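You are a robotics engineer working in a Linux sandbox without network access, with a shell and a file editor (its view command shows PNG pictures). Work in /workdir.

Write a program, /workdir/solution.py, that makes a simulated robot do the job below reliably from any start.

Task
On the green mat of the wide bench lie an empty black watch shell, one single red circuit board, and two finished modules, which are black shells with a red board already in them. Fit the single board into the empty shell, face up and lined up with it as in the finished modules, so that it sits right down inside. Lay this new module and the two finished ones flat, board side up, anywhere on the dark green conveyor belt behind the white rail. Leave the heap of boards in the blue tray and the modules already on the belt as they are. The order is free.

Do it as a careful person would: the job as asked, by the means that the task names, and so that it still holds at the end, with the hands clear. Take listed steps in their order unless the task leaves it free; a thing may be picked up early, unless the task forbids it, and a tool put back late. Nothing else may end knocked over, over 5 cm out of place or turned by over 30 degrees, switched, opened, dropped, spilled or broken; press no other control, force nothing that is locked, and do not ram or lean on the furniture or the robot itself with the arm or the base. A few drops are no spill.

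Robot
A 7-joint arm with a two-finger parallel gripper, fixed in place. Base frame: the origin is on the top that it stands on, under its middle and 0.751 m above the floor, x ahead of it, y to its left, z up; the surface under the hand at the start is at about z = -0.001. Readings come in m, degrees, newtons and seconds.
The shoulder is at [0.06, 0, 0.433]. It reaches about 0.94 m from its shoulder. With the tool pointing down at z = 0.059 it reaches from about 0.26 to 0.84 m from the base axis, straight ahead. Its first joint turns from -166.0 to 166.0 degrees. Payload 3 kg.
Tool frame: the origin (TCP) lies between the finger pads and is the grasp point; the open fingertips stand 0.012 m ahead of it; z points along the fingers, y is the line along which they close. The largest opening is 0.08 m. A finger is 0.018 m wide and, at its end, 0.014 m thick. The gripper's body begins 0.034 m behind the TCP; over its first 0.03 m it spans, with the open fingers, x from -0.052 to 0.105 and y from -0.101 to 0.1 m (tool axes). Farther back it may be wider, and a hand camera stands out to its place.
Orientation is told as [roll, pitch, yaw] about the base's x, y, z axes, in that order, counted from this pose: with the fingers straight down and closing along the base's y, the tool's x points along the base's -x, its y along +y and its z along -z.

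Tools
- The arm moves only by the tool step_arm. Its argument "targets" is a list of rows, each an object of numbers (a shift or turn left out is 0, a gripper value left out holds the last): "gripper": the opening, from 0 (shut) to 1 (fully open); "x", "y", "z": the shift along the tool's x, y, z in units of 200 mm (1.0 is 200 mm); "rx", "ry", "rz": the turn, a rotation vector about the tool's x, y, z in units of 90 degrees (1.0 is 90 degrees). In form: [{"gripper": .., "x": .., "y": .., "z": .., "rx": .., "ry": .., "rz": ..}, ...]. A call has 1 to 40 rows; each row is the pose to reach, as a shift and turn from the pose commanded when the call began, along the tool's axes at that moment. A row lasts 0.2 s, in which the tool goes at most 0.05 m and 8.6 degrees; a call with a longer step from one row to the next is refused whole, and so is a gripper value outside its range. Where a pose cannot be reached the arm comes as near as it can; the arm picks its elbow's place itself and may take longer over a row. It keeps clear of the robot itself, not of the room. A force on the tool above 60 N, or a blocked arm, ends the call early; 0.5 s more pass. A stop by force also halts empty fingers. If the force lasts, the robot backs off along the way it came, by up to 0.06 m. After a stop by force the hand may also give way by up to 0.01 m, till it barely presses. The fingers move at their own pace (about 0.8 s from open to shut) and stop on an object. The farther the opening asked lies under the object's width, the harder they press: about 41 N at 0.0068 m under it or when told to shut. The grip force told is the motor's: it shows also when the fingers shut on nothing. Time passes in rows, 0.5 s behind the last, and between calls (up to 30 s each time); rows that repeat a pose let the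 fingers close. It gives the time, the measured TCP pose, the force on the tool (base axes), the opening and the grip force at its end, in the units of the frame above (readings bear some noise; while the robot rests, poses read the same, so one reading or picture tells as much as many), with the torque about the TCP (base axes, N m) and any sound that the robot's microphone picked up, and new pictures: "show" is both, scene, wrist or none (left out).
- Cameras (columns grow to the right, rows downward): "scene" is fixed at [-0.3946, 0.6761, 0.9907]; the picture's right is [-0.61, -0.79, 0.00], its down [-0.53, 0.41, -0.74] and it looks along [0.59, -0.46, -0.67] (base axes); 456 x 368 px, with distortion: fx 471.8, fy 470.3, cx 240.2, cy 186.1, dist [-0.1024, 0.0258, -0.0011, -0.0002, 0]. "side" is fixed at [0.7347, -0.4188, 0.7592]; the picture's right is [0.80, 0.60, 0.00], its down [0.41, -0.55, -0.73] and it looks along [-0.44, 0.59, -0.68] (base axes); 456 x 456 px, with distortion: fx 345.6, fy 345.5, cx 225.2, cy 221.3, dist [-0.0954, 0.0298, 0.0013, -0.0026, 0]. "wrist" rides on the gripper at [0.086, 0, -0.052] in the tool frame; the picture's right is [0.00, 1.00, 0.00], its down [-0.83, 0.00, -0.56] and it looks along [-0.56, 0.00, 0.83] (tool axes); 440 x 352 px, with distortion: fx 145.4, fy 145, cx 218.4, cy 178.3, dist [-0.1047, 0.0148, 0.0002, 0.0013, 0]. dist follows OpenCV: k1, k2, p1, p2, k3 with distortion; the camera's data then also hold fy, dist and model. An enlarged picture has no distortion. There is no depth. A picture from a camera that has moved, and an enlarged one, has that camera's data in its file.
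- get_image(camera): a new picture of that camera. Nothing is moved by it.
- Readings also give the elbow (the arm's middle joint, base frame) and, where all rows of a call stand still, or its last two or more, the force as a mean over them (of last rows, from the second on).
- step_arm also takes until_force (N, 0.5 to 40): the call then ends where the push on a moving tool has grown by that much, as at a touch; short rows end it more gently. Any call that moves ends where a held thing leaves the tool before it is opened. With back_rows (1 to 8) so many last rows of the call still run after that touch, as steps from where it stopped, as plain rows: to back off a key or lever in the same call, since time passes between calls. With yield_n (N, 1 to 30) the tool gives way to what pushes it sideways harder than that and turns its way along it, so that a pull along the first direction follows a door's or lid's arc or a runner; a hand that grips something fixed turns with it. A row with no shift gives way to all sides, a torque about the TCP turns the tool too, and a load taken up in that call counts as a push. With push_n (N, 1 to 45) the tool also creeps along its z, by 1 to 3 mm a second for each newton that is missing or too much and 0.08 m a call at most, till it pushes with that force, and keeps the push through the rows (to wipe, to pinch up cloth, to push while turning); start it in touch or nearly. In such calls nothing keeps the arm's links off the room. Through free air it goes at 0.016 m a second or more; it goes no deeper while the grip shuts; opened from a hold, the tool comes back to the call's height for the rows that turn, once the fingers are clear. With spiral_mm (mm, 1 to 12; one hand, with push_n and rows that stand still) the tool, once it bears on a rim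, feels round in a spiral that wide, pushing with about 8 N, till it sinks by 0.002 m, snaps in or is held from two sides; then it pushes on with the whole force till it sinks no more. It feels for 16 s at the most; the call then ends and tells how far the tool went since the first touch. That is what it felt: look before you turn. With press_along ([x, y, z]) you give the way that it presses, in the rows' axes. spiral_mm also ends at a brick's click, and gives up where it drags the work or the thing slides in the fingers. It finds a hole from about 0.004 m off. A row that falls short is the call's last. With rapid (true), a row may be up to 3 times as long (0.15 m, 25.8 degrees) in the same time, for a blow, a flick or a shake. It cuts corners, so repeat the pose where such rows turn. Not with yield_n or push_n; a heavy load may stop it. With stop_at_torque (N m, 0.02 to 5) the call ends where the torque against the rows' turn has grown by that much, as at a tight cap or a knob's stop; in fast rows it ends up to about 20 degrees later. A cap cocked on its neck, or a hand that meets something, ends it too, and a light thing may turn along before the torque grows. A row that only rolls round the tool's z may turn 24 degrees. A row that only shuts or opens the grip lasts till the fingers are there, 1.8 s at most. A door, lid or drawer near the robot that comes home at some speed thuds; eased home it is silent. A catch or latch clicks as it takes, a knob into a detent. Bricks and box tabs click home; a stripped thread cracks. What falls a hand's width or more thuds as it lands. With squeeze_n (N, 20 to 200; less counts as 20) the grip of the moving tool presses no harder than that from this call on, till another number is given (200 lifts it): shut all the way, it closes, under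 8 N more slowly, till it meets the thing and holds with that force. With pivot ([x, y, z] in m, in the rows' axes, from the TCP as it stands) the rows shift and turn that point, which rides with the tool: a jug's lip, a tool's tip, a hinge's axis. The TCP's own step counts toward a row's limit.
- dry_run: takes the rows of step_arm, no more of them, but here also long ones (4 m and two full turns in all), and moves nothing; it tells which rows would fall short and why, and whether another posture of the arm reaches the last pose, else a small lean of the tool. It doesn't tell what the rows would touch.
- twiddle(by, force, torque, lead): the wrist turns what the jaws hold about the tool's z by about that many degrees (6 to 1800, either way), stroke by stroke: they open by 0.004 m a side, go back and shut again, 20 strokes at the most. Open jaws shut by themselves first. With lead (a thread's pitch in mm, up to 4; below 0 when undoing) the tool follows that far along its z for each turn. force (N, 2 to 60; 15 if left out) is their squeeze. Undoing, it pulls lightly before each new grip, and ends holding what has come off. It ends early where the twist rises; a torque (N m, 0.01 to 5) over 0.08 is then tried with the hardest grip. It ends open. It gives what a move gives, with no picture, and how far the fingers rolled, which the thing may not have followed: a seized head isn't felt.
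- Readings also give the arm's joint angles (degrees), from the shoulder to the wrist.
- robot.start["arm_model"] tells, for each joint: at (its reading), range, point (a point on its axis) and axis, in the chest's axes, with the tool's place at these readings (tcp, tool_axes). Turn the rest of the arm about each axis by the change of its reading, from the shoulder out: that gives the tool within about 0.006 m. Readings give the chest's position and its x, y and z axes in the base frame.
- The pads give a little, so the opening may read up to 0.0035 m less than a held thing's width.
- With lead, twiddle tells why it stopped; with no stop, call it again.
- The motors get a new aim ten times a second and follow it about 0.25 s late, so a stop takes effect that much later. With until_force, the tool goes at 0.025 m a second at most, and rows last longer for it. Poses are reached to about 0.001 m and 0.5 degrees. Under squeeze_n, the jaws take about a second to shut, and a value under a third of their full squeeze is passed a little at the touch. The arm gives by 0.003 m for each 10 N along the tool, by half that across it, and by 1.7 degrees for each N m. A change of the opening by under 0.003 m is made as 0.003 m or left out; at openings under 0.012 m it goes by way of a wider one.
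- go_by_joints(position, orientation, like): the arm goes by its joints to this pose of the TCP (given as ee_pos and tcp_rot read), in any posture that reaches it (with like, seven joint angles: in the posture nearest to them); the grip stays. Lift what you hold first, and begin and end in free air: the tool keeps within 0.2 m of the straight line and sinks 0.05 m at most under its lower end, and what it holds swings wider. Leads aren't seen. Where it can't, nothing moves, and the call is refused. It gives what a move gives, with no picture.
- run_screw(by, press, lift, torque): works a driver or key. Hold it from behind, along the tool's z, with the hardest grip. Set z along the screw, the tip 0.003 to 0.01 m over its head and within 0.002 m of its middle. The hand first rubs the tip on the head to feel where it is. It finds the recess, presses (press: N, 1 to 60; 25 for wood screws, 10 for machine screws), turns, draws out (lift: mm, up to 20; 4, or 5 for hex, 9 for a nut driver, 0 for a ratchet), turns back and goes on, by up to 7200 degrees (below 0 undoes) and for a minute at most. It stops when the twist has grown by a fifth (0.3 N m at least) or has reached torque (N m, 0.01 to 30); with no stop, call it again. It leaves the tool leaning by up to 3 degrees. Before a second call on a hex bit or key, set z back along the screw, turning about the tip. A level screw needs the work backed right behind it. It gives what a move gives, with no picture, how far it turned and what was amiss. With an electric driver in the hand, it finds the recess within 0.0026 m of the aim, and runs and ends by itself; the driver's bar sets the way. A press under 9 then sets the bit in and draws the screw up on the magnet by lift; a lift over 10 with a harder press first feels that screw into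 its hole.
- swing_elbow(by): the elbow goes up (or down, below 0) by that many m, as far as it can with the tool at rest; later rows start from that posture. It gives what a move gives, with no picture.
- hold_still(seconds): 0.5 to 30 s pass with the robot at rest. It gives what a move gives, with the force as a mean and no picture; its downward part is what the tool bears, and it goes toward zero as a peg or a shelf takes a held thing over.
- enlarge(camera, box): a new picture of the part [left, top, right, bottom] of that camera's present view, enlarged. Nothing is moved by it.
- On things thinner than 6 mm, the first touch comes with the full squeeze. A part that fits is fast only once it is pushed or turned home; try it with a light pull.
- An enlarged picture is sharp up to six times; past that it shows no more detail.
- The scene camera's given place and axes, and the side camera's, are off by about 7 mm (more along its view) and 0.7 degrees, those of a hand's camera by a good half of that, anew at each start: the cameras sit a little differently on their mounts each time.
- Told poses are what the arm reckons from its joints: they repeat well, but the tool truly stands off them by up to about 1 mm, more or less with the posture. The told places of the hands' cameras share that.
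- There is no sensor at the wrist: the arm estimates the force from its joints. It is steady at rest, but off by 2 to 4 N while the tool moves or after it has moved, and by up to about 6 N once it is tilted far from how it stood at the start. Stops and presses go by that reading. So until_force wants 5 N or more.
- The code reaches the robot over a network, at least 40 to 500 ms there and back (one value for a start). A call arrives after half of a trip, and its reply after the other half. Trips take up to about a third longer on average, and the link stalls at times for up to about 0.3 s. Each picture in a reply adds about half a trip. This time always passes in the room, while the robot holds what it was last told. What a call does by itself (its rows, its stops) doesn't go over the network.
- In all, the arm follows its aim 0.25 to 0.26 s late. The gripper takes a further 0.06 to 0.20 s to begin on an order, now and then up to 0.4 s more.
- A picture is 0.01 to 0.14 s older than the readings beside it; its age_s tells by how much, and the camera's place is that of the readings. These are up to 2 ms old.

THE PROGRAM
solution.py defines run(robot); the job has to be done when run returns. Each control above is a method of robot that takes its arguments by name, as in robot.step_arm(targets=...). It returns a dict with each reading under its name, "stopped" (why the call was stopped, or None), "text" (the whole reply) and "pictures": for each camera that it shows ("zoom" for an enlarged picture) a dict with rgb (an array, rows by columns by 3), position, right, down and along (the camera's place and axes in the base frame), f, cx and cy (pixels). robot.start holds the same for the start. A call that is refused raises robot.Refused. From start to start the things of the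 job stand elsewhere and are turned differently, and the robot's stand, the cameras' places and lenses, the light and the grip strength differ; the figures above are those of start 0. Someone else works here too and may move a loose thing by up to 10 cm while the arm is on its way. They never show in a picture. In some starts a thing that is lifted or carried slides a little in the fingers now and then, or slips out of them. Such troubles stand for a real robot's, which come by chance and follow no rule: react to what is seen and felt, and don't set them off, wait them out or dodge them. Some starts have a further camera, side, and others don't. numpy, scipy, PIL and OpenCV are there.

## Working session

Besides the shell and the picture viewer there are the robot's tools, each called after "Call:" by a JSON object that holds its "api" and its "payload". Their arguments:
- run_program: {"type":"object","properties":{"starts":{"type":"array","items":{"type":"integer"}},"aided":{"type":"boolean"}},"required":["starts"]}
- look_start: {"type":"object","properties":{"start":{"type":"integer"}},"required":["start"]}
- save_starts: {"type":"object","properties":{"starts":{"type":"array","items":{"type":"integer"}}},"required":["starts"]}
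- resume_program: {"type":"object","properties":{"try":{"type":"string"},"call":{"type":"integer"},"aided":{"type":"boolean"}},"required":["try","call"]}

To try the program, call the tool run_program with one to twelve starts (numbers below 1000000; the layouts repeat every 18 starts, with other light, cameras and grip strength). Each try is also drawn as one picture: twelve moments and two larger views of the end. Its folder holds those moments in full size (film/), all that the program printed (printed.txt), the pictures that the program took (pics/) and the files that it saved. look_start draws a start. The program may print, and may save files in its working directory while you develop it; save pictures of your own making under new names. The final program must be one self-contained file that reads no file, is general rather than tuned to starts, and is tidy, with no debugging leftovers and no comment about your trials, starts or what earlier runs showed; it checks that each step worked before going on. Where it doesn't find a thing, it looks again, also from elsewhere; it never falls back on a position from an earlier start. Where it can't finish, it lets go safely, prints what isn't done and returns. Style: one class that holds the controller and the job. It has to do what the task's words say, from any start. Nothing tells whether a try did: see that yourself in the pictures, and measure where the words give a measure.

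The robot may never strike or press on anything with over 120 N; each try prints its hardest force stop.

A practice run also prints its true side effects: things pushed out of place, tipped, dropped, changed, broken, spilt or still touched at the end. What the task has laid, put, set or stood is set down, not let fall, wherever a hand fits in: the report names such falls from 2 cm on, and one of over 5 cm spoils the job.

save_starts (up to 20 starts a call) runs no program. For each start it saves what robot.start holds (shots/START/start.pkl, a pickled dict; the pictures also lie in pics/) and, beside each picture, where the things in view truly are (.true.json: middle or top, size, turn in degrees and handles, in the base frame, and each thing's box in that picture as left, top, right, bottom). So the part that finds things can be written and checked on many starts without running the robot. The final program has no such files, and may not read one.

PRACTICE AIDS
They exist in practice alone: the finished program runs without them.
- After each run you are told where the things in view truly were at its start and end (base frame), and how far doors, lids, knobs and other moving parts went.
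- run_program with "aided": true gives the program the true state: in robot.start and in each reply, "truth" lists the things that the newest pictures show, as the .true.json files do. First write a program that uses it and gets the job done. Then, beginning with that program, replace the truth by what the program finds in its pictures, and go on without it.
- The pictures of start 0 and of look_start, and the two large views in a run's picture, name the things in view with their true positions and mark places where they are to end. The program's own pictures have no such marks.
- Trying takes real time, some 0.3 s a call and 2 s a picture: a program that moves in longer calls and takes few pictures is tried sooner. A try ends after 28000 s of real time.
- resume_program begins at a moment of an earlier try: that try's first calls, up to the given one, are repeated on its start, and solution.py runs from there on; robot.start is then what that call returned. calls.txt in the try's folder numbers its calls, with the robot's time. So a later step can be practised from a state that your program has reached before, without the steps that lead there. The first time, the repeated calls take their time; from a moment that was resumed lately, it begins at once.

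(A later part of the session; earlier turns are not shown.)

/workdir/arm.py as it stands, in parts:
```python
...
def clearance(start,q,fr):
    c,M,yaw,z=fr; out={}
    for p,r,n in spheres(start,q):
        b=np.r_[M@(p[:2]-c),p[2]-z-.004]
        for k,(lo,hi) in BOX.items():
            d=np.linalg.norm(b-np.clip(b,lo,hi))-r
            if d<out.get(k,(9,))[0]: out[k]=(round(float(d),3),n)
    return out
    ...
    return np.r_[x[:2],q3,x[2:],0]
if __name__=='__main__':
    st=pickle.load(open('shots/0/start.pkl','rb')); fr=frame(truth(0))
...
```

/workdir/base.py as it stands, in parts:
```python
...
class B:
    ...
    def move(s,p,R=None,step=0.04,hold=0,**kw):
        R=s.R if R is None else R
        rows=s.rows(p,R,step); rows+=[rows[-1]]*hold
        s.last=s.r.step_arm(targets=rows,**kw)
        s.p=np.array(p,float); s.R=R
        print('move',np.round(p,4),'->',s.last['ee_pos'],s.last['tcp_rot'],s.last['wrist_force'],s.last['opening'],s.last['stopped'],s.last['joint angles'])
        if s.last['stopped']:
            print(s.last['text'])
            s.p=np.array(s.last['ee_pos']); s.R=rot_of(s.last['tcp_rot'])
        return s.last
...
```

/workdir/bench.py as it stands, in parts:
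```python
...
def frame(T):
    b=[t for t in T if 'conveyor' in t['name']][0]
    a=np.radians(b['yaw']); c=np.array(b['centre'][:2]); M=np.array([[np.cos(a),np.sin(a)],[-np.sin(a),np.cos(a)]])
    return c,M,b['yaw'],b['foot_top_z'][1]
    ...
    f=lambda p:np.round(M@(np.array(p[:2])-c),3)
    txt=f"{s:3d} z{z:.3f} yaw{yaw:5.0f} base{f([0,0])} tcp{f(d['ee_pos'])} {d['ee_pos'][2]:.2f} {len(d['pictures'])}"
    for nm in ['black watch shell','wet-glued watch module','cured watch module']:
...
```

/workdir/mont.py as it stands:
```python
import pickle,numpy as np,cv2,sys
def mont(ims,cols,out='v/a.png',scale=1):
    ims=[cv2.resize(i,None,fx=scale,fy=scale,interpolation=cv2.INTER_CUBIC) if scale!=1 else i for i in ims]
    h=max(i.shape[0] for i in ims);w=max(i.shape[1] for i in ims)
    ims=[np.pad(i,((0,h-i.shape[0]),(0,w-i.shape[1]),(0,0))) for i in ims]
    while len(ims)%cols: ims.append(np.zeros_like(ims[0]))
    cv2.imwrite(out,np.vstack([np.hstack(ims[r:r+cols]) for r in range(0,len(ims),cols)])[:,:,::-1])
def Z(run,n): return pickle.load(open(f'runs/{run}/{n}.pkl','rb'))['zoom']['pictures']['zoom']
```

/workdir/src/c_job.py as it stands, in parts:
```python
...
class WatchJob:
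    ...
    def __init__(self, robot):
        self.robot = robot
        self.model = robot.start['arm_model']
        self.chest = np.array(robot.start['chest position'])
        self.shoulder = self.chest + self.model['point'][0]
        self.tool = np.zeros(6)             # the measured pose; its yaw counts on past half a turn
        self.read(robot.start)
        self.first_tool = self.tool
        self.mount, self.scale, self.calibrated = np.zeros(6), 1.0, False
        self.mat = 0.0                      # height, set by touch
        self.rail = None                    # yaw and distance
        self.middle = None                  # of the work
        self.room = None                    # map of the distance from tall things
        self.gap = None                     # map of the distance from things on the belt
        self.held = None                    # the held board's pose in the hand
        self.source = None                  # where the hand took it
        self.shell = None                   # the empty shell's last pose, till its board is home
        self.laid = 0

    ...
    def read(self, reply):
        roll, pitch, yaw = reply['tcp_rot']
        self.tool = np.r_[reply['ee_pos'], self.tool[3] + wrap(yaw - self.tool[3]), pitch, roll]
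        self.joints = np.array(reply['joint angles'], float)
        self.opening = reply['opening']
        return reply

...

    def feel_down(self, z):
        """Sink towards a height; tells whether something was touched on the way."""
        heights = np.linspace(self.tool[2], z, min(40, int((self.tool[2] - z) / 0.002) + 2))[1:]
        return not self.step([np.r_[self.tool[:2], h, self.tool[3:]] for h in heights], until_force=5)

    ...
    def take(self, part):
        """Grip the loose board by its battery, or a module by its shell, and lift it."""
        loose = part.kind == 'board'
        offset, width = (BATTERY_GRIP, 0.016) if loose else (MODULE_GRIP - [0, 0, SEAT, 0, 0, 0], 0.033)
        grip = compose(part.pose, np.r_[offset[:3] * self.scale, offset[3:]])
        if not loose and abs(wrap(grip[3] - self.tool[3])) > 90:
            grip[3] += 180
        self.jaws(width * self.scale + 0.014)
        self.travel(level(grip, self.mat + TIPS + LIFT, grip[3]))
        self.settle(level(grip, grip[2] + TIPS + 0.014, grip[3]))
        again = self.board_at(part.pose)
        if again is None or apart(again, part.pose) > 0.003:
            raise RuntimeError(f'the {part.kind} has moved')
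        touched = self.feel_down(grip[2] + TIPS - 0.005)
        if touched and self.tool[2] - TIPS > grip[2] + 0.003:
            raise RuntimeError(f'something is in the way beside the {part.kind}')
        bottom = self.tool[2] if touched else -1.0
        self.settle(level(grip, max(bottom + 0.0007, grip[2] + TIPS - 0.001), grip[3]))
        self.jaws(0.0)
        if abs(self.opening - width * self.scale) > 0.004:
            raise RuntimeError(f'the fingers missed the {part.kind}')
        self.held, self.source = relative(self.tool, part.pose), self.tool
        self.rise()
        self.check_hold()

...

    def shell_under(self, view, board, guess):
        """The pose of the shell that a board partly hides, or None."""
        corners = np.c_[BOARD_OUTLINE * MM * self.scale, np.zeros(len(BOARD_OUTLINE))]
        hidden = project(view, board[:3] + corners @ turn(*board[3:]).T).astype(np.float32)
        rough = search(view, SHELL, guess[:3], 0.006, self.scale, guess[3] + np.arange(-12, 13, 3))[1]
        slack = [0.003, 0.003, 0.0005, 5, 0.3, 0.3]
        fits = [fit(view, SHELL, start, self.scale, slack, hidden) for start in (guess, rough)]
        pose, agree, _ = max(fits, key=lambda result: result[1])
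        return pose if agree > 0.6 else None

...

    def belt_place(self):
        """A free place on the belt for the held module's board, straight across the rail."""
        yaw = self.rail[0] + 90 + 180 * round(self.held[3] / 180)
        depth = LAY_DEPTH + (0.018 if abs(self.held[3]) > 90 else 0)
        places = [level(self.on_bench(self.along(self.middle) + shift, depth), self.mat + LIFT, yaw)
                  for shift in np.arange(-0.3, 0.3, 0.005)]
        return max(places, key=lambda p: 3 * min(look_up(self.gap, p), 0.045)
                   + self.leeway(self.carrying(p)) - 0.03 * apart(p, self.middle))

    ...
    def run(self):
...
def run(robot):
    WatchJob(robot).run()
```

Call:
{"api": "run_program", "payload": {"starts": [0], "aided": true}}

```text
start 0: the program ran to its end; ended at 476 s after 369 calls; force stops 0; side effects: none; picture: runs/008_start0/film.png
truly, at the start (base frame, m): wet-glued red circuit board middle [0.467, 0.102, 0.003], turned -50.0 degrees; work shell top [0.442, 0.3, 0.003], turned 87.0 degrees; black watch shell middle [0.442, 0.3, 0.004], turned 87.0 degrees; green conveyor belt middle [0.723, 0.4, -0.04], turned -50.0 degrees; wet-glued watch module middle [0.343, 0.215, 0.004], turned -64.0 degrees; cured watch module middle [0.303, -0.071, 0.004], turned -38.0 degrees; wet-glued red circuit board middle [0.355, 0.206, 0.006], turned -64.0 degrees; black watch module middle [0.629, 0.294, 0.409], turned -57.0 degrees; fitted red circuit board middle [0.642, 0.288, 0.41], turned -57.0 degrees; fitted red circuit board middle [0.666, 0.226, 0.407], turned -62.0 degrees; black watch module middle [0.613, 0.328, 0.406], turned 31.0 degrees; black watch module middle [0.666, 0.242, 0.406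], turned -62.0 degrees; red circuit board middle [0.61, 0.338, 0.428], turned 153.0 degrees; fitted red circuit board middle [0.619, 0.34, 0.416], turned 31.0 degrees; black watch module middle [0.656, 0.314, 0.413], turned -55.0 degrees; red circuit board middle [0.644, 0.288, 0.433], turned 100.0 degrees
truly, at the end (base frame, m): wet-glued red circuit board middle [0.589, 0.371, 0.002], turned 40.0 degrees; work shell top [0.583, 0.356, -0.001], turned 40.0 degrees; black watch shell middle [0.583, 0.356, 0.0], turned 40.0 degrees; green conveyor belt middle [0.723, 0.4, -0.04], turned -50.0 degrees; wet-glued watch module middle [0.493, 0.356, 0.004], turned -139.0 degrees; cured watch module middle [0.303, -0.071, 0.004], turned -38.0 degrees; wet-glued red circuit board middle [0.488, 0.342, 0.006], turned -139.0 degrees; heaped red circuit board middle [0.315, 0.471, 0.068], turned -10.0 degrees; heaped red circuit board middle [0.301, 0.469, 0.052], turned -44.0 degrees; heaped red circuit board middle [0.3, 0.511, 0.073], turned -150.0 degrees; heaped red circuit board middle [0.27, 0.483, 0.063], turned -123.0 degrees; heaped red circuit board middle [0.24, 0.422, 0.07], turned -107.0 degrees; heaped red circuit board middle [0.269, 0.47, 0.079], turned -87.0 degrees; heaped red circuit board middle [0.286, 0.514, 0.078], turned -119.0 degrees; heaped red circuit board middle [0.291, 0.516, 0.079], turned 42.0 degrees; heaped red circuit board middle [0.273, 0.498, 0.068], turned -176.0 degrees
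truly, parts that move: press lever turns from 0 (shut) to 88 (open) degrees: -0 at the start, -0 to -0 on the way, -0 at the end; slide table of the press slides from 0 (shut) to 75 (open) mm: 0 at the start, 0 to 0 on the way, 0 at the end; ram of the press slides from 0 (shut) to 41 (open) mm: 0 at the start, 0 to 0 on the way, 0 at the end
Looking again: a move was stopped.
Looking again: a move was stopped.
Looking again: the part is not in the hand as it should be.
Looking again: the part is not in the hand as it should be.
Looking again: the part is not in the hand as it should be.
Looking again: the part is not in the hand as it should be.
Looking again: the part is not in the hand as it should be.
Setting the part down here: a move was stopped.
Looking again: the part is not in the hand as it should be.
1 of 3 modules lie on the belt.
wall 491 cpu 23
```

```bash
cd /workdir && cat > lg.py <<'EOF'
import pickle,sys,glob,numpy as np,cv2
import arm
from bench import frame
from mont import mont
def load(run):
    D=pickle.load(open(glob.glob(f'runs/{run.replace(":","_start")}/log.pkl')[0],'rb')); D['pics']={}
    for e in D['log']:
        if e['t']=='call':
            for k,p in e['reply']['pictures'].items():
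                p['rgb']=cv2.imdecode(p['rgb'],1)[:,:,::-1].copy(); D['pics'][e['n']]=p
    return D
def fm(x):
    if isinstance(x,np.ndarray) and x.shape==(6,): return '[%.1f %.1f %.1f|%.1f %.1f %.1f]'%(*(x[:3]*1000),*x[3:])
    if isinstance(x,np.ndarray): return '['+' '.join('%.0f'%(v*1000) for v in x.ravel()[:4])+']'
    if isinstance(x,(float,np.floating)): return '%.3g'%x
    if isinstance(x,dict): return ' '.join(fm(v) if k!='pic' else f'#{v}' for k,v in x.items())
    if isinstance(x,list): return ','.join(fm(v) for v in x if not isinstance(v,str) or v!='{}')
    return str(x)
def bench_of(D):
    for r in [D['start']]+[e['reply'] for e in D['log'] if e['t']=='call']:
        if any('conveyor' in t['name'] for t in r.get('truth',[])): return frame(r['truth'])
def show(D,a=0,b=9999,names=None,calls=True):
    n=0; fr=bench_of(D)
    for e in D['log']:
        n=e.get('n',n)
        if not a<=n<=b: continue
        if e['t']=='refused': print(n,'REFUSED',e['name'],e['text'][:200])
        elif e['t']=='call':
            r=e['reply']
            if 'ee_pos' in r and (calls or (r['stopped'] and 'feel_down' not in e['ctx'])):
                cl=min(arm.clearance(D['start'],r['joint angles'],fr).items(),key=lambda k:k[1]) if fr else None
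                snd=[l for l in r['text'].split('\n') if 'sound' in l or 'click' in l or 'thud' in l]
                print(n,'t%.0f'%r['time'],e['name'][:4],'/'.join(e['ctx'][-2:]),{k:v for k,v in e['kw'].items() if k in('until_force','push_n')} or '',fm(np.r_[r['ee_pos'],r['tcp_rot'][::-1]]),'o%.1f'%(r['opening']*1000),'F',np.round(r['wrist_force']).astype(int),'q357',np.round(r['joint angles'][2::2]).astype(int),cl if cl and cl[1][0]<.03 else '',(r['stopped'] or '')[:75],snd or '')
        elif names is None and e['name'] in('measure','board_at','shell_under','seating','survey','belt_place','calibrate') or names and e['name'] in names or (isinstance(e['out'],str) and e['out'].startswith('raised') and len(e['ctx'])<=1):
            print('  ',n,e['name'],fm(e['args'])[:70] if names else '','->',fm(e['out']), (fm(np.r_[e['state']['mount'][:3],np.degrees(e['state']['mount'][3:])]),e['state']['scale'],e['state']['mat']) if e['name']=='calibrate' else '')
if __name__=='__main__':
    D=load(sys.argv[1]); A=sys.argv[2:]
    if A and A[0]=='p':
        ims=[]
        for n in A[1:]:
            im=D['pics'][int(n)]['rgb'].copy(); cv2.putText(im,n,(4,20),0,.7,(255,255,0),2); ims.append(im)
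        mont(ims,min(4,len(ims)))
    elif A: show(D,int(A[0]),int(A[1]),A[2].split(',') if len(A)>2 else None,len(A)<4)
    else: show(D,calls=False)
EOF
python lg.py 008:0 0 175 | cut -c1-210
```

```text
1 t2 step find_bench  [429.6 149.8 224.3|-0.1 -0.1 0.1] o79.9 F [ 1  1 -1] q357 [-1  0 22]   
2 t4 step find_bench  [429.4 150.3 400.7|0.0 -0.1 0.0] o79.9 F [-2  1 -1] q357 [ 0  0 22]   
3 t5 step survey/overhead  [511.1 24.1 399.5|3.0 0.1 0.3] o79.9 F [-1  0  0] q357 [-12  -3   2]   
11 t11 step survey/overhead  [367.6 175.8 398.6|-60.4 -0.4 -0.1] o79.9 F [ 0 -1  0] q357 [13  8 84]   
13 t16 step survey/overhead  [368.7 175.1 399.6|82.4 -0.2 0.0] o79.9 F [-1 -1  0] q357 [-15  -9 -45]   
14 t18 step survey/overhead  [369.3 175.8 400.8|129.5 -0.1 0.0] o79.9 F [-2  0  0] q357 [-23 -15 -88]   
16 t21 step survey/overhead  [369.0 175.2 399.6|29.5 -0.1 0.0] o79.9 F [-1 -1  0] q357 [-4 -3  2]   
   18 survey  -> module [337.0 216.0 3.3|296.0 0.0 0.0],shell [436.0 298.0 9.3|88.0 0.0 0.0],board [447.0 108.0 3.3|312.0 0.0 0.0],module [297.0 -73.0 3.3|324.0 0.0 0.0] 
19 t25 step come_down/jaws  [368.9 175.2 399.6|29.7 -0.1 0.0] o34.0 F [-1 -1  0] q357 [-4 -3  2]   
20 t26 step work/come_down  [387.1 147.5 400.3|24.2 -0.1 0.1] o34.0 F [-2  2  0] q357 [-6 -4  3]   
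21 t28 step work/come_down  [387.1 147.2 48.5|24.2 0.2 -0.3] o34.0 F [-1  0  1] q357 [ 2  8 -6]   
22 t33 step come_down/feel_down {'until_force': 5} [387.7 147.1 11.7|24.2 0.1 -0.3] o34.0 F [-1  0  0] q357 [ 2  8 -6]  stopped in row 21: the force on the tool changed by as much as was asked; t 
23 t34 step come_down/rise  [387.7 147.2 37.9|24.2 0.0 -0.3] o34.0 F [-1  0 -1] q357 [ 2  8 -6]   
24 t37 step visit/travel  [471.4 86.9 37.2|-40.9 0.2 -0.2] o34.0 F [ 0 -1  0] q357 [ 0 33 26]   
   25 measure  -> board [450.8 112.9 -1.3|310.1 -0.9 -0.4] 
26 t38 step calibrate/travel  [507.5 64.5 37.6|-40.9 0.3 -0.2] o34.0 F [-2  0  0] q357 [-4 30 25]   
   27 measure  -> board [451.4 112.3 -1.0|310.0 0.1 -0.3] 
28 t40 step calibrate/travel  [515.8 83.8 37.4|-40.9 -0.3 0.4] o34.0 F [-1  1  0] q357 [-4 31 27]   
29 t42 step calibrate/travel  [496.2 124.6 37.9|14.1 0.2 -0.3] o34.0 F [ 0 -2 -1] q357 [-1  8 -4]   
   30 measure  -> board [448.1 109.0 -0.7|310.5 -0.7 -1.1] 
31 t45 step calibrate/travel  [464.6 143.7 38.4|69.1 -0.4 0.3] o34.0 F [-1 -1  0] q357 [  1 -18 -36]   
   32 measure  -> board [449.2 104.5 -1.7|310.5 -2.2 -0.6] 
   32 calibrate  -> None ('[-2.3 4.8 -0.5|-0.2 -0.1 0.2]', np.float64(1.0134096063849602), np.float64(-0.0009999999999999992))
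33 t49 step visit/travel  [471.5 88.3 37.4|-40.9 -0.2 0.0] o34.0 F [-1  1  0] q357 [ 0 32 28]   
   34 measure  -> board [453.2 107.3 0.7|309.8 -1.0 -0.2] 
35 t51 step take/jaws  [471.5 88.3 37.3|-40.8 -0.3 0.0] o30.0 F [-1  1  0] q357 [ 0 32 28]   
36 t52 step take/travel  [476.0 82.3 37.5|-42.6 0.3 0.0] o30.0 F [-1  0 -1] q357 [ 0 32 28]   
37 t53 step work/take  [474.7 82.8 28.5|-43.1 -0.3 0.0] o30.0 F [0 0 2] q357 [ 0 32 28]   
38 t54 step work/take  [475.7 83.0 26.8|-43.1 -0.2 0.0] o30.0 F [-1  1  0] q357 [ 0 32 28]   
39 t55 step work/take  [475.0 83.7 28.0|-42.6 0.2 0.0] o30.0 F [-1 -1 -1] q357 [ 1 32 28]   
40 t56 step work/take  [475.0 82.2 26.8|-43.1 0.3 0.0] o30.0 F [0 0 0] q357 [ 1 32 28]   
   41 board_at  -> [453.4 107.4 0.4|309.9 -1.2 0.1] 
42 t59 step take/feel_down {'until_force': 5} [475.7 81.8 11.6|-43.1 0.2 0.0] o30.0 F [-1  0  2] q357 [ 2 32 28]  stopped in row 10: the force on the tool changed by as much as was asked; t 
43 t60 step work/take  [475.3 83.5 12.6|-43.1 -0.3 0.0] o30.0 F [0 0 0] q357 [ 2 32 28]   
44 t62 step take/jaws  [475.3 83.4 12.5|-43.1 -0.2 0.0] o15.5 F [0 0 0] q357 [ 2 32 28]   
45 t63 step take/rise  [474.6 83.7 37.8|-43.1 -0.2 0.0] o15.5 F [ 0 -1 -1] q357 [ 0 32 29]   
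   46 board_at  -> [453.0 107.8 25.6|-50.8 -1.2 0.1] 
47 t64 step find_shell/travel  [476.1 87.5 37.6|-43.1 -0.3 0.0] o15.5 F [-2 -2  0] q357 [-1 32 29]   
48 t69 step find_shell/travel  [415.9 275.9 38.1|95.7 -0.5 0.2] o15.5 F [-1 -2  0] q357 [  3 -25 -39]   
49 t70 go_b travel/pose_elbow  [416.1 275.6 38.1|95.7 -0.4 0.2] o15.5 F [0 0 0] q357 [  7 -44 -24]   
50 t72 step find_shell/travel  [436.5 376.6 36.7|95.7 0.8 0.2] o15.5 F [-1  0  0] q357 [ 14 -37 -24]   
   51 board_at  -> [436.8 343.8 25.3|87.8 -0.4 -0.1] 
   52 measure  -> shell [442.0 299.7 8.2|87.2 -0.5 0.2] 
53 t74 step insert/travel  [442.3 331.7 36.9|95.2 1.4 0.1] o15.5 F [0 1 0] q357 [ 12 -39 -25]   
54 t75 step insert/line_up  [442.2 332.4 26.8|95.2 1.1 0.4] o15.5 F [-1  0  1] q357 [ 12 -39 -25]   
55 t76 step insert/line_up  [442.0 332.7 26.8|94.7 1.1 0.4] o15.5 F [-1  0  1] q357 [ 12 -39 -25]   
56 t77 step insert/line_up  [441.9 332.8 28.0|95.2 1.1 0.4] o15.5 F [-1  0  0] q357 [ 12 -39 -25]   
57 t78 step insert/line_up  [442.0 332.7 27.4|95.2 1.4 0.1] o15.5 F [-2  0  0] q357 [ 11 -39 -24]   
   58 board_at  -> [442.1 300.1 16.0|87.3 0.1 -0.1] 
   58 shell_under  -> [442.1 300.3 8.4|87.2 -0.1 0.1] 
59 t79 step insert/line_up  [441.8 332.7 22.6|95.2 1.4 0.1] o15.5 F [-2 -1  1] q357 [ 11 -40 -24]   
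60 t80 step insert/line_up  [442.0 332.6 22.6|95.2 1.1 0.4] o15.5 F [-2 -1  1] q357 [ 11 -39 -25]   
61 t81 step insert/line_up  [442.0 332.6 22.7|95.2 1.1 0.4] o15.5 F [-1 -1  1] q357 [ 11 -39 -25]   
62 t82 step insert/line_up  [443.0 333.6 23.5|95.2 1.4 0.1] o15.5 F [-1 -2  0] q357 [ 11 -39 -24]   
   63 board_at  -> [442.8 300.8 12.5|87.2 0.1 -0.2] 
   63 shell_under  -> [441.9 300.1 8.6|87.3 -0.0 0.0] 
64 t84 step insert/line_up  [441.9 332.4 22.2|95.2 1.4 0.1] o15.5 F [-1 -2  0] q357 [ 11 -40 -24]   
65 t85 step insert/line_up  [441.5 332.6 22.7|95.2 1.1 0.5] o15.5 F [ 0 -1  0] q357 [ 11 -39 -25]   
66 t86 step insert/line_up  [442.5 332.9 22.6|95.2 1.6 0.5] o15.5 F [-1  0  0] q357 [ 11 -39 -25]   
67 t87 step insert/line_up  [441.8 332.9 23.0|95.2 1.2 0.1] o15.5 F [-1  0 -1] q357 [ 11 -40 -24]   
   68 board_at  -> [442.1 300.6 11.8|87.2 -0.3 -0.2] 
   68 shell_under  -> [442.0 300.1 8.4|87.4 -0.0 0.0] 
69 t88 step insert/line_up  [442.0 332.8 22.9|95.7 1.6 0.5] o15.5 F [-1  0 -1] q357 [ 11 -39 -25]   
70 t89 step insert/line_up  [441.3 332.4 21.8|95.3 1.2 0.2] o15.5 F [-1  0 -1] q357 [ 11 -40 -24]   
71 t90 step insert/line_up  [441.2 332.3 22.8|95.3 1.2 0.2] o15.5 F [-2  0 -1] q357 [ 11 -40 -24]   
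72 t91 step insert/line_up  [442.3 332.2 22.5|95.8 1.6 0.6] o15.5 F [-3  0  0] q357 [ 11 -39 -25]   
   73 board_at  -> [442.2 299.8 11.2|87.7 0.2 0.2] 
   73 shell_under  -> [441.8 300.0 8.3|87.4 -0.0 0.1] 
74 t93 step insert/feel_down {'until_force': 5} [442.9 333.2 16.1|95.8 1.6 0.5] o15.5 F [-1  0  0] q357 [ 11 -40 -25]  stopped in row 6: the force on the tool changed by as much as was asked; th 
   75 board_at  -> [443.0 301.0 5.1|87.7 0.4 0.3] 
76 t95 step release/jaws  [442.2 332.4 16.0|95.8 1.7 0.6] o25.6 F [-1  0 -1] q357 [ 11 -40 -25]   
77 t96 step release/rise  [441.8 332.6 37.6|95.8 1.7 0.5] o25.6 F [ 0 -1 -2] q357 [ 12 -39 -26]   
78 t97 step visit/travel  [443.9 333.4 37.9|87.3 0.1 -0.3] o25.6 F [-2  0  1] q357 [ 11 -36 -19]   
   79 measure  -> module [442.6 300.0 4.7|87.6 0.7 0.4] 
   79 shell_under  -> [442.7 300.0 8.0|87.2 -0.1 0.0] 
   79 seating  -> [-0.0 0.1 -3.3|0.5 0.8 0.4],[442.7 300.0 8.0|87.2 -0.1 0.0] 
80 t99 step press/jaws  [443.8 333.3 37.7|87.4 0.1 -0.3] o0.0 F [-2  0  1] q357 [ 11 -36 -19]   
81 t100 step press/travel  [415.6 275.7 37.7|87.4 -0.3 0.0] o0.0 F [-1  0 -1] q357 [  6 -41 -18]   
82 t104 step press/travel  [428.1 263.9 37.9|-2.9 0.3 -0.3] o0.0 F [0 0 0] q357 [ 0 -1 39]   
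83 t105 step press/travel  [462.4 299.5 38.2|-2.8 0.0 0.0] o0.0 F [-1 -1  0] q357 [ 0  0 40]   
   84 board_at  -> [443.0 299.0 5.1|87.3 0.7 0.8] 
85 t106 step deliver/press  [442.5 299.5 37.2|-2.7 -0.1 0.1] o0.0 F [ 0 -1 -2] q357 [ 0  0 41]   
86 t107 step deliver/press  [443.4 300.2 38.2|-2.8 0.0 0.1] o0.0 F [-1 -1 -2] q357 [ 0  0 41]   
87 t108 step deliver/press  [442.4 299.5 36.8|-2.8 0.0 0.1] o0.0 F [-1  0 -2] q357 [ 0  0 41]   
88 t109 step deliver/press  [442.6 299.8 38.0|-2.8 0.2 -0.3] o0.0 F [-1  0 -1] q357 [ 0  0 41]   
89 t110 step deliver/press  [443.0 300.2 23.9|-3.3 -0.1 0.1] o0.0 F [-2  0  0] q357 [ 0  0 41]   
90 t111 step deliver/press  [443.0 300.4 23.8|-2.7 -0.1 0.1] o0.0 F [-2  0  1] q357 [ 0  0 41]   
91 t112 step deliver/press  [442.7 299.6 23.6|-2.8 0.2 -0.3] o0.0 F [-1  1  0] q357 [ 0  0 41]   
92 t114 step press/feel_down {'until_force': 5} [443.1 300.0 19.5|-2.7 0.2 -0.3] o0.0 F [0 0 0] q357 [ 0  0 41]  stopped in row 4: the force on the tool changed by as much as was asked; th 
93 t116 step deliver/press {'push_n': 20} [443.5 300.4 17.8|-2.7 -0.1 -0.1] o0.0 F [-3 -2 18] q357 [ 0  0 41]   
94 t118 step deliver/press {'push_n': 32} [444.1 301.2 17.8|-2.8 -0.3 0.0] o0.0 F [-5 -5 32] q357 [ 0  0 41]   
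95 t120 step deliver/press {'push_n': 45} [445.2 301.8 17.9|-2.8 -0.5 0.1] o0.0 F [-7 -6 44] q357 [ 0  0 41]   
96 t121 step press/rise  [441.9 299.5 19.0|-2.8 0.2 -0.3] o0.0 F [1 0 0] q357 [ 0  0 41]   
97 t122 step press/rise  [445.4 301.4 37.9|-2.8 -0.7 0.1] o0.0 F [-1  1 -1] q357 [-1  0 41]   
98 t124 step press/jaws  [445.3 301.6 37.8|-2.7 -0.7 0.1] o46.9 F [-1  1 -1] q357 [-1  0 41]   
99 t125 step visit/travel  [416.4 276.5 37.9|-2.7 -0.2 0.0] o46.9 F [-1  2 -2] q357 [ 0  0 40]   
100 t128 step visit/travel  [416.9 276.0 37.6|87.8 0.2 0.2] o46.9 F [-1  1  0] q357 [  6 -39 -20]   
101 t130 step visit/travel  [443.0 333.1 38.1|87.7 -0.2 0.0] o46.9 F [-2 -1  1] q357 [ 11 -35 -21]   
   102 measure  -> module [442.4 299.5 3.4|87.7 0.9 0.6] 
   102 shell_under  -> [442.3 299.2 7.8|87.2 -0.0 -0.1] 
   102 seating  -> [0.4 -0.1 -4.5|0.5 0.9 0.6],[442.3 299.2 7.8|87.2 -0.0 -0.1] 
103 t131 step take/jaws  [442.9 332.8 38.1|87.7 -0.3 -0.1] o46.9 F [-2 -1  1] q357 [ 11 -35 -20]   
104 t132 step take/travel  [442.9 308.1 37.4|87.7 0.0 0.2] o46.9 F [-2  0  0] q357 [ 10 -36 -22]   
105 t133 step deliver/take  [443.0 309.7 25.0|87.7 0.1 0.2] o46.9 F [-1  0  2] q357 [  9 -37 -21]   
106 t134 step deliver/take  [442.8 309.6 24.7|87.7 0.0 -0.5] o46.9 F [-2  0  0] q357 [  8 -37 -20]   
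107 t135 step deliver/take  [441.8 308.8 24.6|87.6 0.1 0.2] o46.9 F [-1  0  0] q357 [  9 -37 -21]   
108 t136 step deliver/take  [443.2 308.7 24.5|87.6 -0.3 -0.1] o46.9 F [-1  0  0] q357 [  8 -37 -21]   
   109 board_at  -> [442.2 300.2 3.5|87.7 0.6 0.4] 
110 t139 step take/feel_down {'until_force': 5} [443.4 309.2 12.0|87.6 -0.3 -0.1] o46.9 F [-1 -1  2] q357 [  7 -37 -20]  stopped in row 9: the force on the tool changed by as much as was asked; th 
111 t140 step deliver/take  [442.6 308.3 12.7|87.6 0.1 0.2] o46.9 F [0 0 0] q357 [  8 -37 -20]   
112 t141 step deliver/take  [442.6 310.1 12.7|87.6 0.1 0.2] o46.9 F [ 0 -1  0] q357 [  8 -37 -20]   
113 t142 step deliver/take  [442.5 308.9 12.8|87.6 -0.3 -0.1] o46.9 F [0 0 1] q357 [  7 -38 -20]   
114 t143 step take/jaws  [442.9 308.7 12.8|87.6 -0.1 -0.5] o31.8 F [ 0 -1  1] q357 [  7 -38 -20]   
115 t144 step take/rise  [442.9 308.4 38.0|87.6 -0.1 -0.5] o31.8 F [-2  0 -2] q357 [  9 -37 -21]   
   116 board_at  -> [442.8 300.2 29.0|88.0 0.6 0.4] 
   116 belt_place  -> [585.2 357.7 25.0|40.1 0.0 0.0] 
117 t146 step deliver/travel  [416.4 276.2 37.8|87.6 0.1 0.1] o31.8 F [-1  0 -1] q357 [  6 -39 -19]   
118 t148 step deliver/travel  [451.8 235.5 37.2|39.9 0.1 0.3] o16.0 F [-2  1  2] q357 [  3 -20   6]  stopped in row 8: the held thing left the tool; the commanded pose is now t 
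   118 deliver  -> raised a move was stopped 
   118 work  -> raised a move was stopped 
119 t150 step let_go/travel  [416.1 276.7 38.0|87.7 0.2 -0.2] o0.0 F [ 0 -1  0] q357 [  5 -39 -19]   
120 t152 step let_go/travel  [442.6 308.2 37.0|87.6 0.0 0.4] o0.0 F [-2 -2  0] q357 [ 10 -36 -22]   
121 t155 step let_go/feel_down {'until_force': 5} [442.6 308.7 11.8|87.6 -0.1 0.3] o0.0 F [0 0 1] q357 [  8 -37 -21]  stopped in row 15: the force on the tool changed by as much as was asked; t 
122 t156 step release/jaws  [442.7 308.6 11.8|87.6 -0.1 0.3] o9.9 F [0 0 0] q357 [  8 -37 -21]   
123 t157 step release/rise  [442.9 308.0 37.4|87.6 -0.1 0.3] o9.9 F [-1  1 -2] q357 [ 10 -36 -22]   
124 t159 step overhead/travel  [415.6 276.9 38.0|87.5 -0.3 0.0] o9.9 F [ 1 -1 -1] q357 [  5 -39 -20]   
125 t160 step overhead/travel  [387.6 187.6 38.4|87.7 0.1 -0.3] o9.9 F [-1  1  0] q357 [ -8 -45 -20]   
126 t163 step survey/overhead  [389.1 187.7 399.2|29.9 0.0 -0.2] o9.9 F [ 0  0 -3] q357 [ 29  17 -14]   
127 t164 step survey/overhead  [371.6 177.1 400.3|29.5 0.2 0.3] o9.9 F [0 0 0] q357 [ 28  18 -15]   
   131 survey  -> module [441.0 234.0 2.4|48.0 0.0 0.0],module [343.0 214.0 2.4|296.0 0.0 0.0],module [302.0 -73.0 2.4|320.0 0.0 0.0] 
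132 t167 step come_down/jaws  [371.6 177.3 400.3|29.4 0.2 0.3] o34.0 F [1 0 0] q357 [ 28  18 -15]   
133 t168 step work/come_down  [407.8 127.6 399.1|20.5 0.0 0.1] o34.0 F [-2  1  0] q357 [ 25  15 -13]   
134 t171 step work/come_down  [408.4 127.5 47.9|20.1 0.0 0.0] o34.0 F [-1  0  2] q357 [ -7 -44  36]   
135 t172 step come_down/rise  [408.3 127.3 38.1|20.1 -0.1 -0.1] o34.0 F [-1  1  2] q357 [ -8 -44  36]   
136 t174 step visit/travel  [448.6 240.1 37.8|48.1 0.1 -0.2] o34.0 F [-2 -1 -1] q357 [ 10 -49  21]   
137 t175 step visit/travel  [462.6 258.4 37.5|48.0 0.1 0.4] o34.0 F [-1 -1  0] q357 [ 13 -46  19]   
   138 measure  -> module [440.8 234.8 3.3|46.7 0.8 0.6] 
   138 shell_under  -> [440.5 234.6 7.8|46.2 -0.1 0.1] 
   138 seating  -> [0.4 -0.1 -4.5|0.5 0.8 0.6],[440.5 234.6 7.8|46.2 -0.1 0.1] 
139 t176 step take/jaws  [462.4 258.4 37.6|48.0 0.0 0.4] o47.0 F [-1 -1  0] q357 [ 13 -46  19]   
140 t177 step take/travel  [447.5 241.8 38.0|47.0 -0.1 -0.2] o47.0 F [-2  1 -1] q357 [  9 -48  22]   
141 t178 step deliver/take  [447.6 242.2 24.6|46.5 -0.1 -0.1] o47.0 F [-1  1  2] q357 [  8 -49  24]   
   142 board_at  -> [441.1 235.1 3.1|46.8 0.6 0.6] 
143 t181 step take/feel_down {'until_force': 5} [447.1 241.6 11.7|46.5 0.0 -0.1] o47.0 F [-2  1  1] q357 [  6 -50  24]  stopped in row 9: the force on the tool changed by as much as was asked; th 
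144 t182 step deliver/take  [447.8 242.3 12.8|46.5 0.0 -0.1] o47.0 F [-1  1  0] q357 [  6 -49  24]   
145 t183 step deliver/take  [446.6 241.3 12.3|46.9 0.0 0.2] o47.0 F [0 2 0] q357 [  7 -50  24]   
146 t184 step deliver/take  [447.3 242.6 12.0|46.9 0.0 0.2] o47.0 F [-1  2  0] q357 [  7 -49  24]   
147 t185 step deliver/take  [447.4 241.9 12.7|46.4 -0.1 -0.3] o47.0 F [0 1 0] q357 [  6 -50  25]   
148 t187 step take/jaws  [447.6 241.5 12.3|46.4 -0.1 -0.3] o31.8 F [-1  2  0] q357 [  6 -50  25]   
149 t188 step take/rise  [447.9 242.1 38.2|46.4 -0.1 -0.3] o31.8 F [-1  0 -2] q357 [  9 -48  23]   
   150 board_at  -> [441.9 235.8 29.3|46.8 0.6 0.4] 
   150 belt_place  -> [585.2 357.7 25.0|40.1 0.0 0.0] 
151 t189 step deliver/travel  [452.0 235.6 37.6|40.1 0.0 0.0] o31.8 F [-2  1  0] q357 [  8 -46  26]   
152 t192 step deliver/travel  [592.0 363.0 33.1|39.6 -0.6 -0.6] o31.6 F [-2 -1  0] q357 [ 19 -33  15]   
   153 board_at  -> [585.4 356.9 21.7|40.1 -2.1 0.1] 
154 t193 step work/deliver  [592.0 363.4 35.8|39.6 1.5 -0.5] o31.6 F [-2  0 -1] q357 [ 19 -32  14]   
155 t196 step set_down/feel_down {'until_force': 5} [592.4 363.9 11.1|39.6 1.4 -0.5] o31.6 F [-1  0  1] q357 [ 18 -32  14]  stopped in row 15: the force on the tool changed by as much as was asked; t 
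156 t198 step release/jaws  [592.0 363.2 11.1|39.6 1.4 -0.5] o41.6 F [-1  0  0] q357 [ 18 -32  14]   
157 t199 step release/rise  [591.8 363.5 37.7|39.6 1.8 -0.6] o41.6 F [-1  0  0] q357 [ 19 -32  14]   
   158 measure  -> module [585.0 357.5 -0.6|40.1 0.9 0.7] 
159 t201 step visit/travel  [452.3 236.4 38.0|39.6 -0.3 -0.2] o41.6 F [ 1  0 -1] q357 [  7 -43  25]   
160 t204 step visit/travel  [352.1 220.6 37.6|115.9 0.1 0.1] o41.6 F [-1 -1 -1] q357 [  2 -83 -10]   
161 t205 step visit/travel  [328.7 243.3 37.4|115.7 0.2 0.1] o41.6 F [-1  0  0] q357 [  2 -85  -3]   
   162 measure  -> module [342.8 215.7 3.6|296.0 0.8 0.3] 
   162 shell_under  -> [342.8 215.7 8.1|295.9 0.1 -0.1] 
   162 seating  -> [-0.0 0.0 -4.5|0.1 0.7 0.4],[342.8 215.7 8.1|295.9 0.1 -0.1] 
163 t207 step take/jaws  [328.6 243.2 37.3|116.3 0.1 0.2] o47.6 F [-1  0  0] q357 [  2 -85  -4]   
164 t208 step take/travel  [346.2 206.7 38.0|115.8 -0.1 -0.3] o47.6 F [-1  2  0] q357 [ -2 -93  -1]   
165 t209 step deliver/take  [347.5 207.3 24.7|115.8 0.1 0.3] o47.6 F [-1  0  1] q357 [ -2 -94   0]   
   166 board_at  -> [342.6 216.0 4.0|295.8 0.1 0.2] 
167 t212 step take/feel_down {'until_force': 5} [348.1 207.8 11.8|115.8 0.1 0.2] o47.6 F [-1  1  2] q357 [  -1 -100    6]  stopped in row 9: the force on the tool changed by as much as was asked; th 
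168 t213 step deliver/take  [346.5 207.0 12.8|116.3 -0.1 -0.3] o47.6 F [-1  1 -1] q357 [   0 -104    9]   
169 t214 step deliver/take  [346.7 206.8 12.2|115.8 0.1 0.2] o47.6 F [-1  0 -1] q357 [  -1 -100    7]   
170 t216 step take/jaws  [346.7 206.8 12.2|115.8 0.1 0.2] o31.8 F [-1  0  0] q357 [  -1 -100    7]   
171 t217 step take/rise  [346.7 206.7 37.9|115.8 0.1 0.2] o31.8 F [-1  0 -1] q357 [ -2 -88  -5]   
   172 board_at  -> [342.7 216.0 29.9|-64.1 0.1 0.2] 
   172 belt_place  -> [553.9 422.8 25.0|-139.9 0.0 0.0] 
173 t218 step deliver/travel  [352.5 212.7 37.2|115.9 -0.1 -0.2] o31.8 F [-2  0 -1] q357 [ -2 -86  -7]   
174 t221 step deliver/travel  [415.7 275.2 37.7|40.1 0.2 0.4] o8.3 F [-3  0  0] q357 [  7 -43  30]  stopped in row 12: the held thing left the tool; the commanded pose is now  
   174 deliver  -> raised a move was stopped 
   174 work  -> raised a move was stopped 
175 t224 step let_go/travel  [351.8 211.8 37.7|115.7 0.1 -0.2] o0.4 F [-1  1  0] q357 [ -4 -85  -7]   
```

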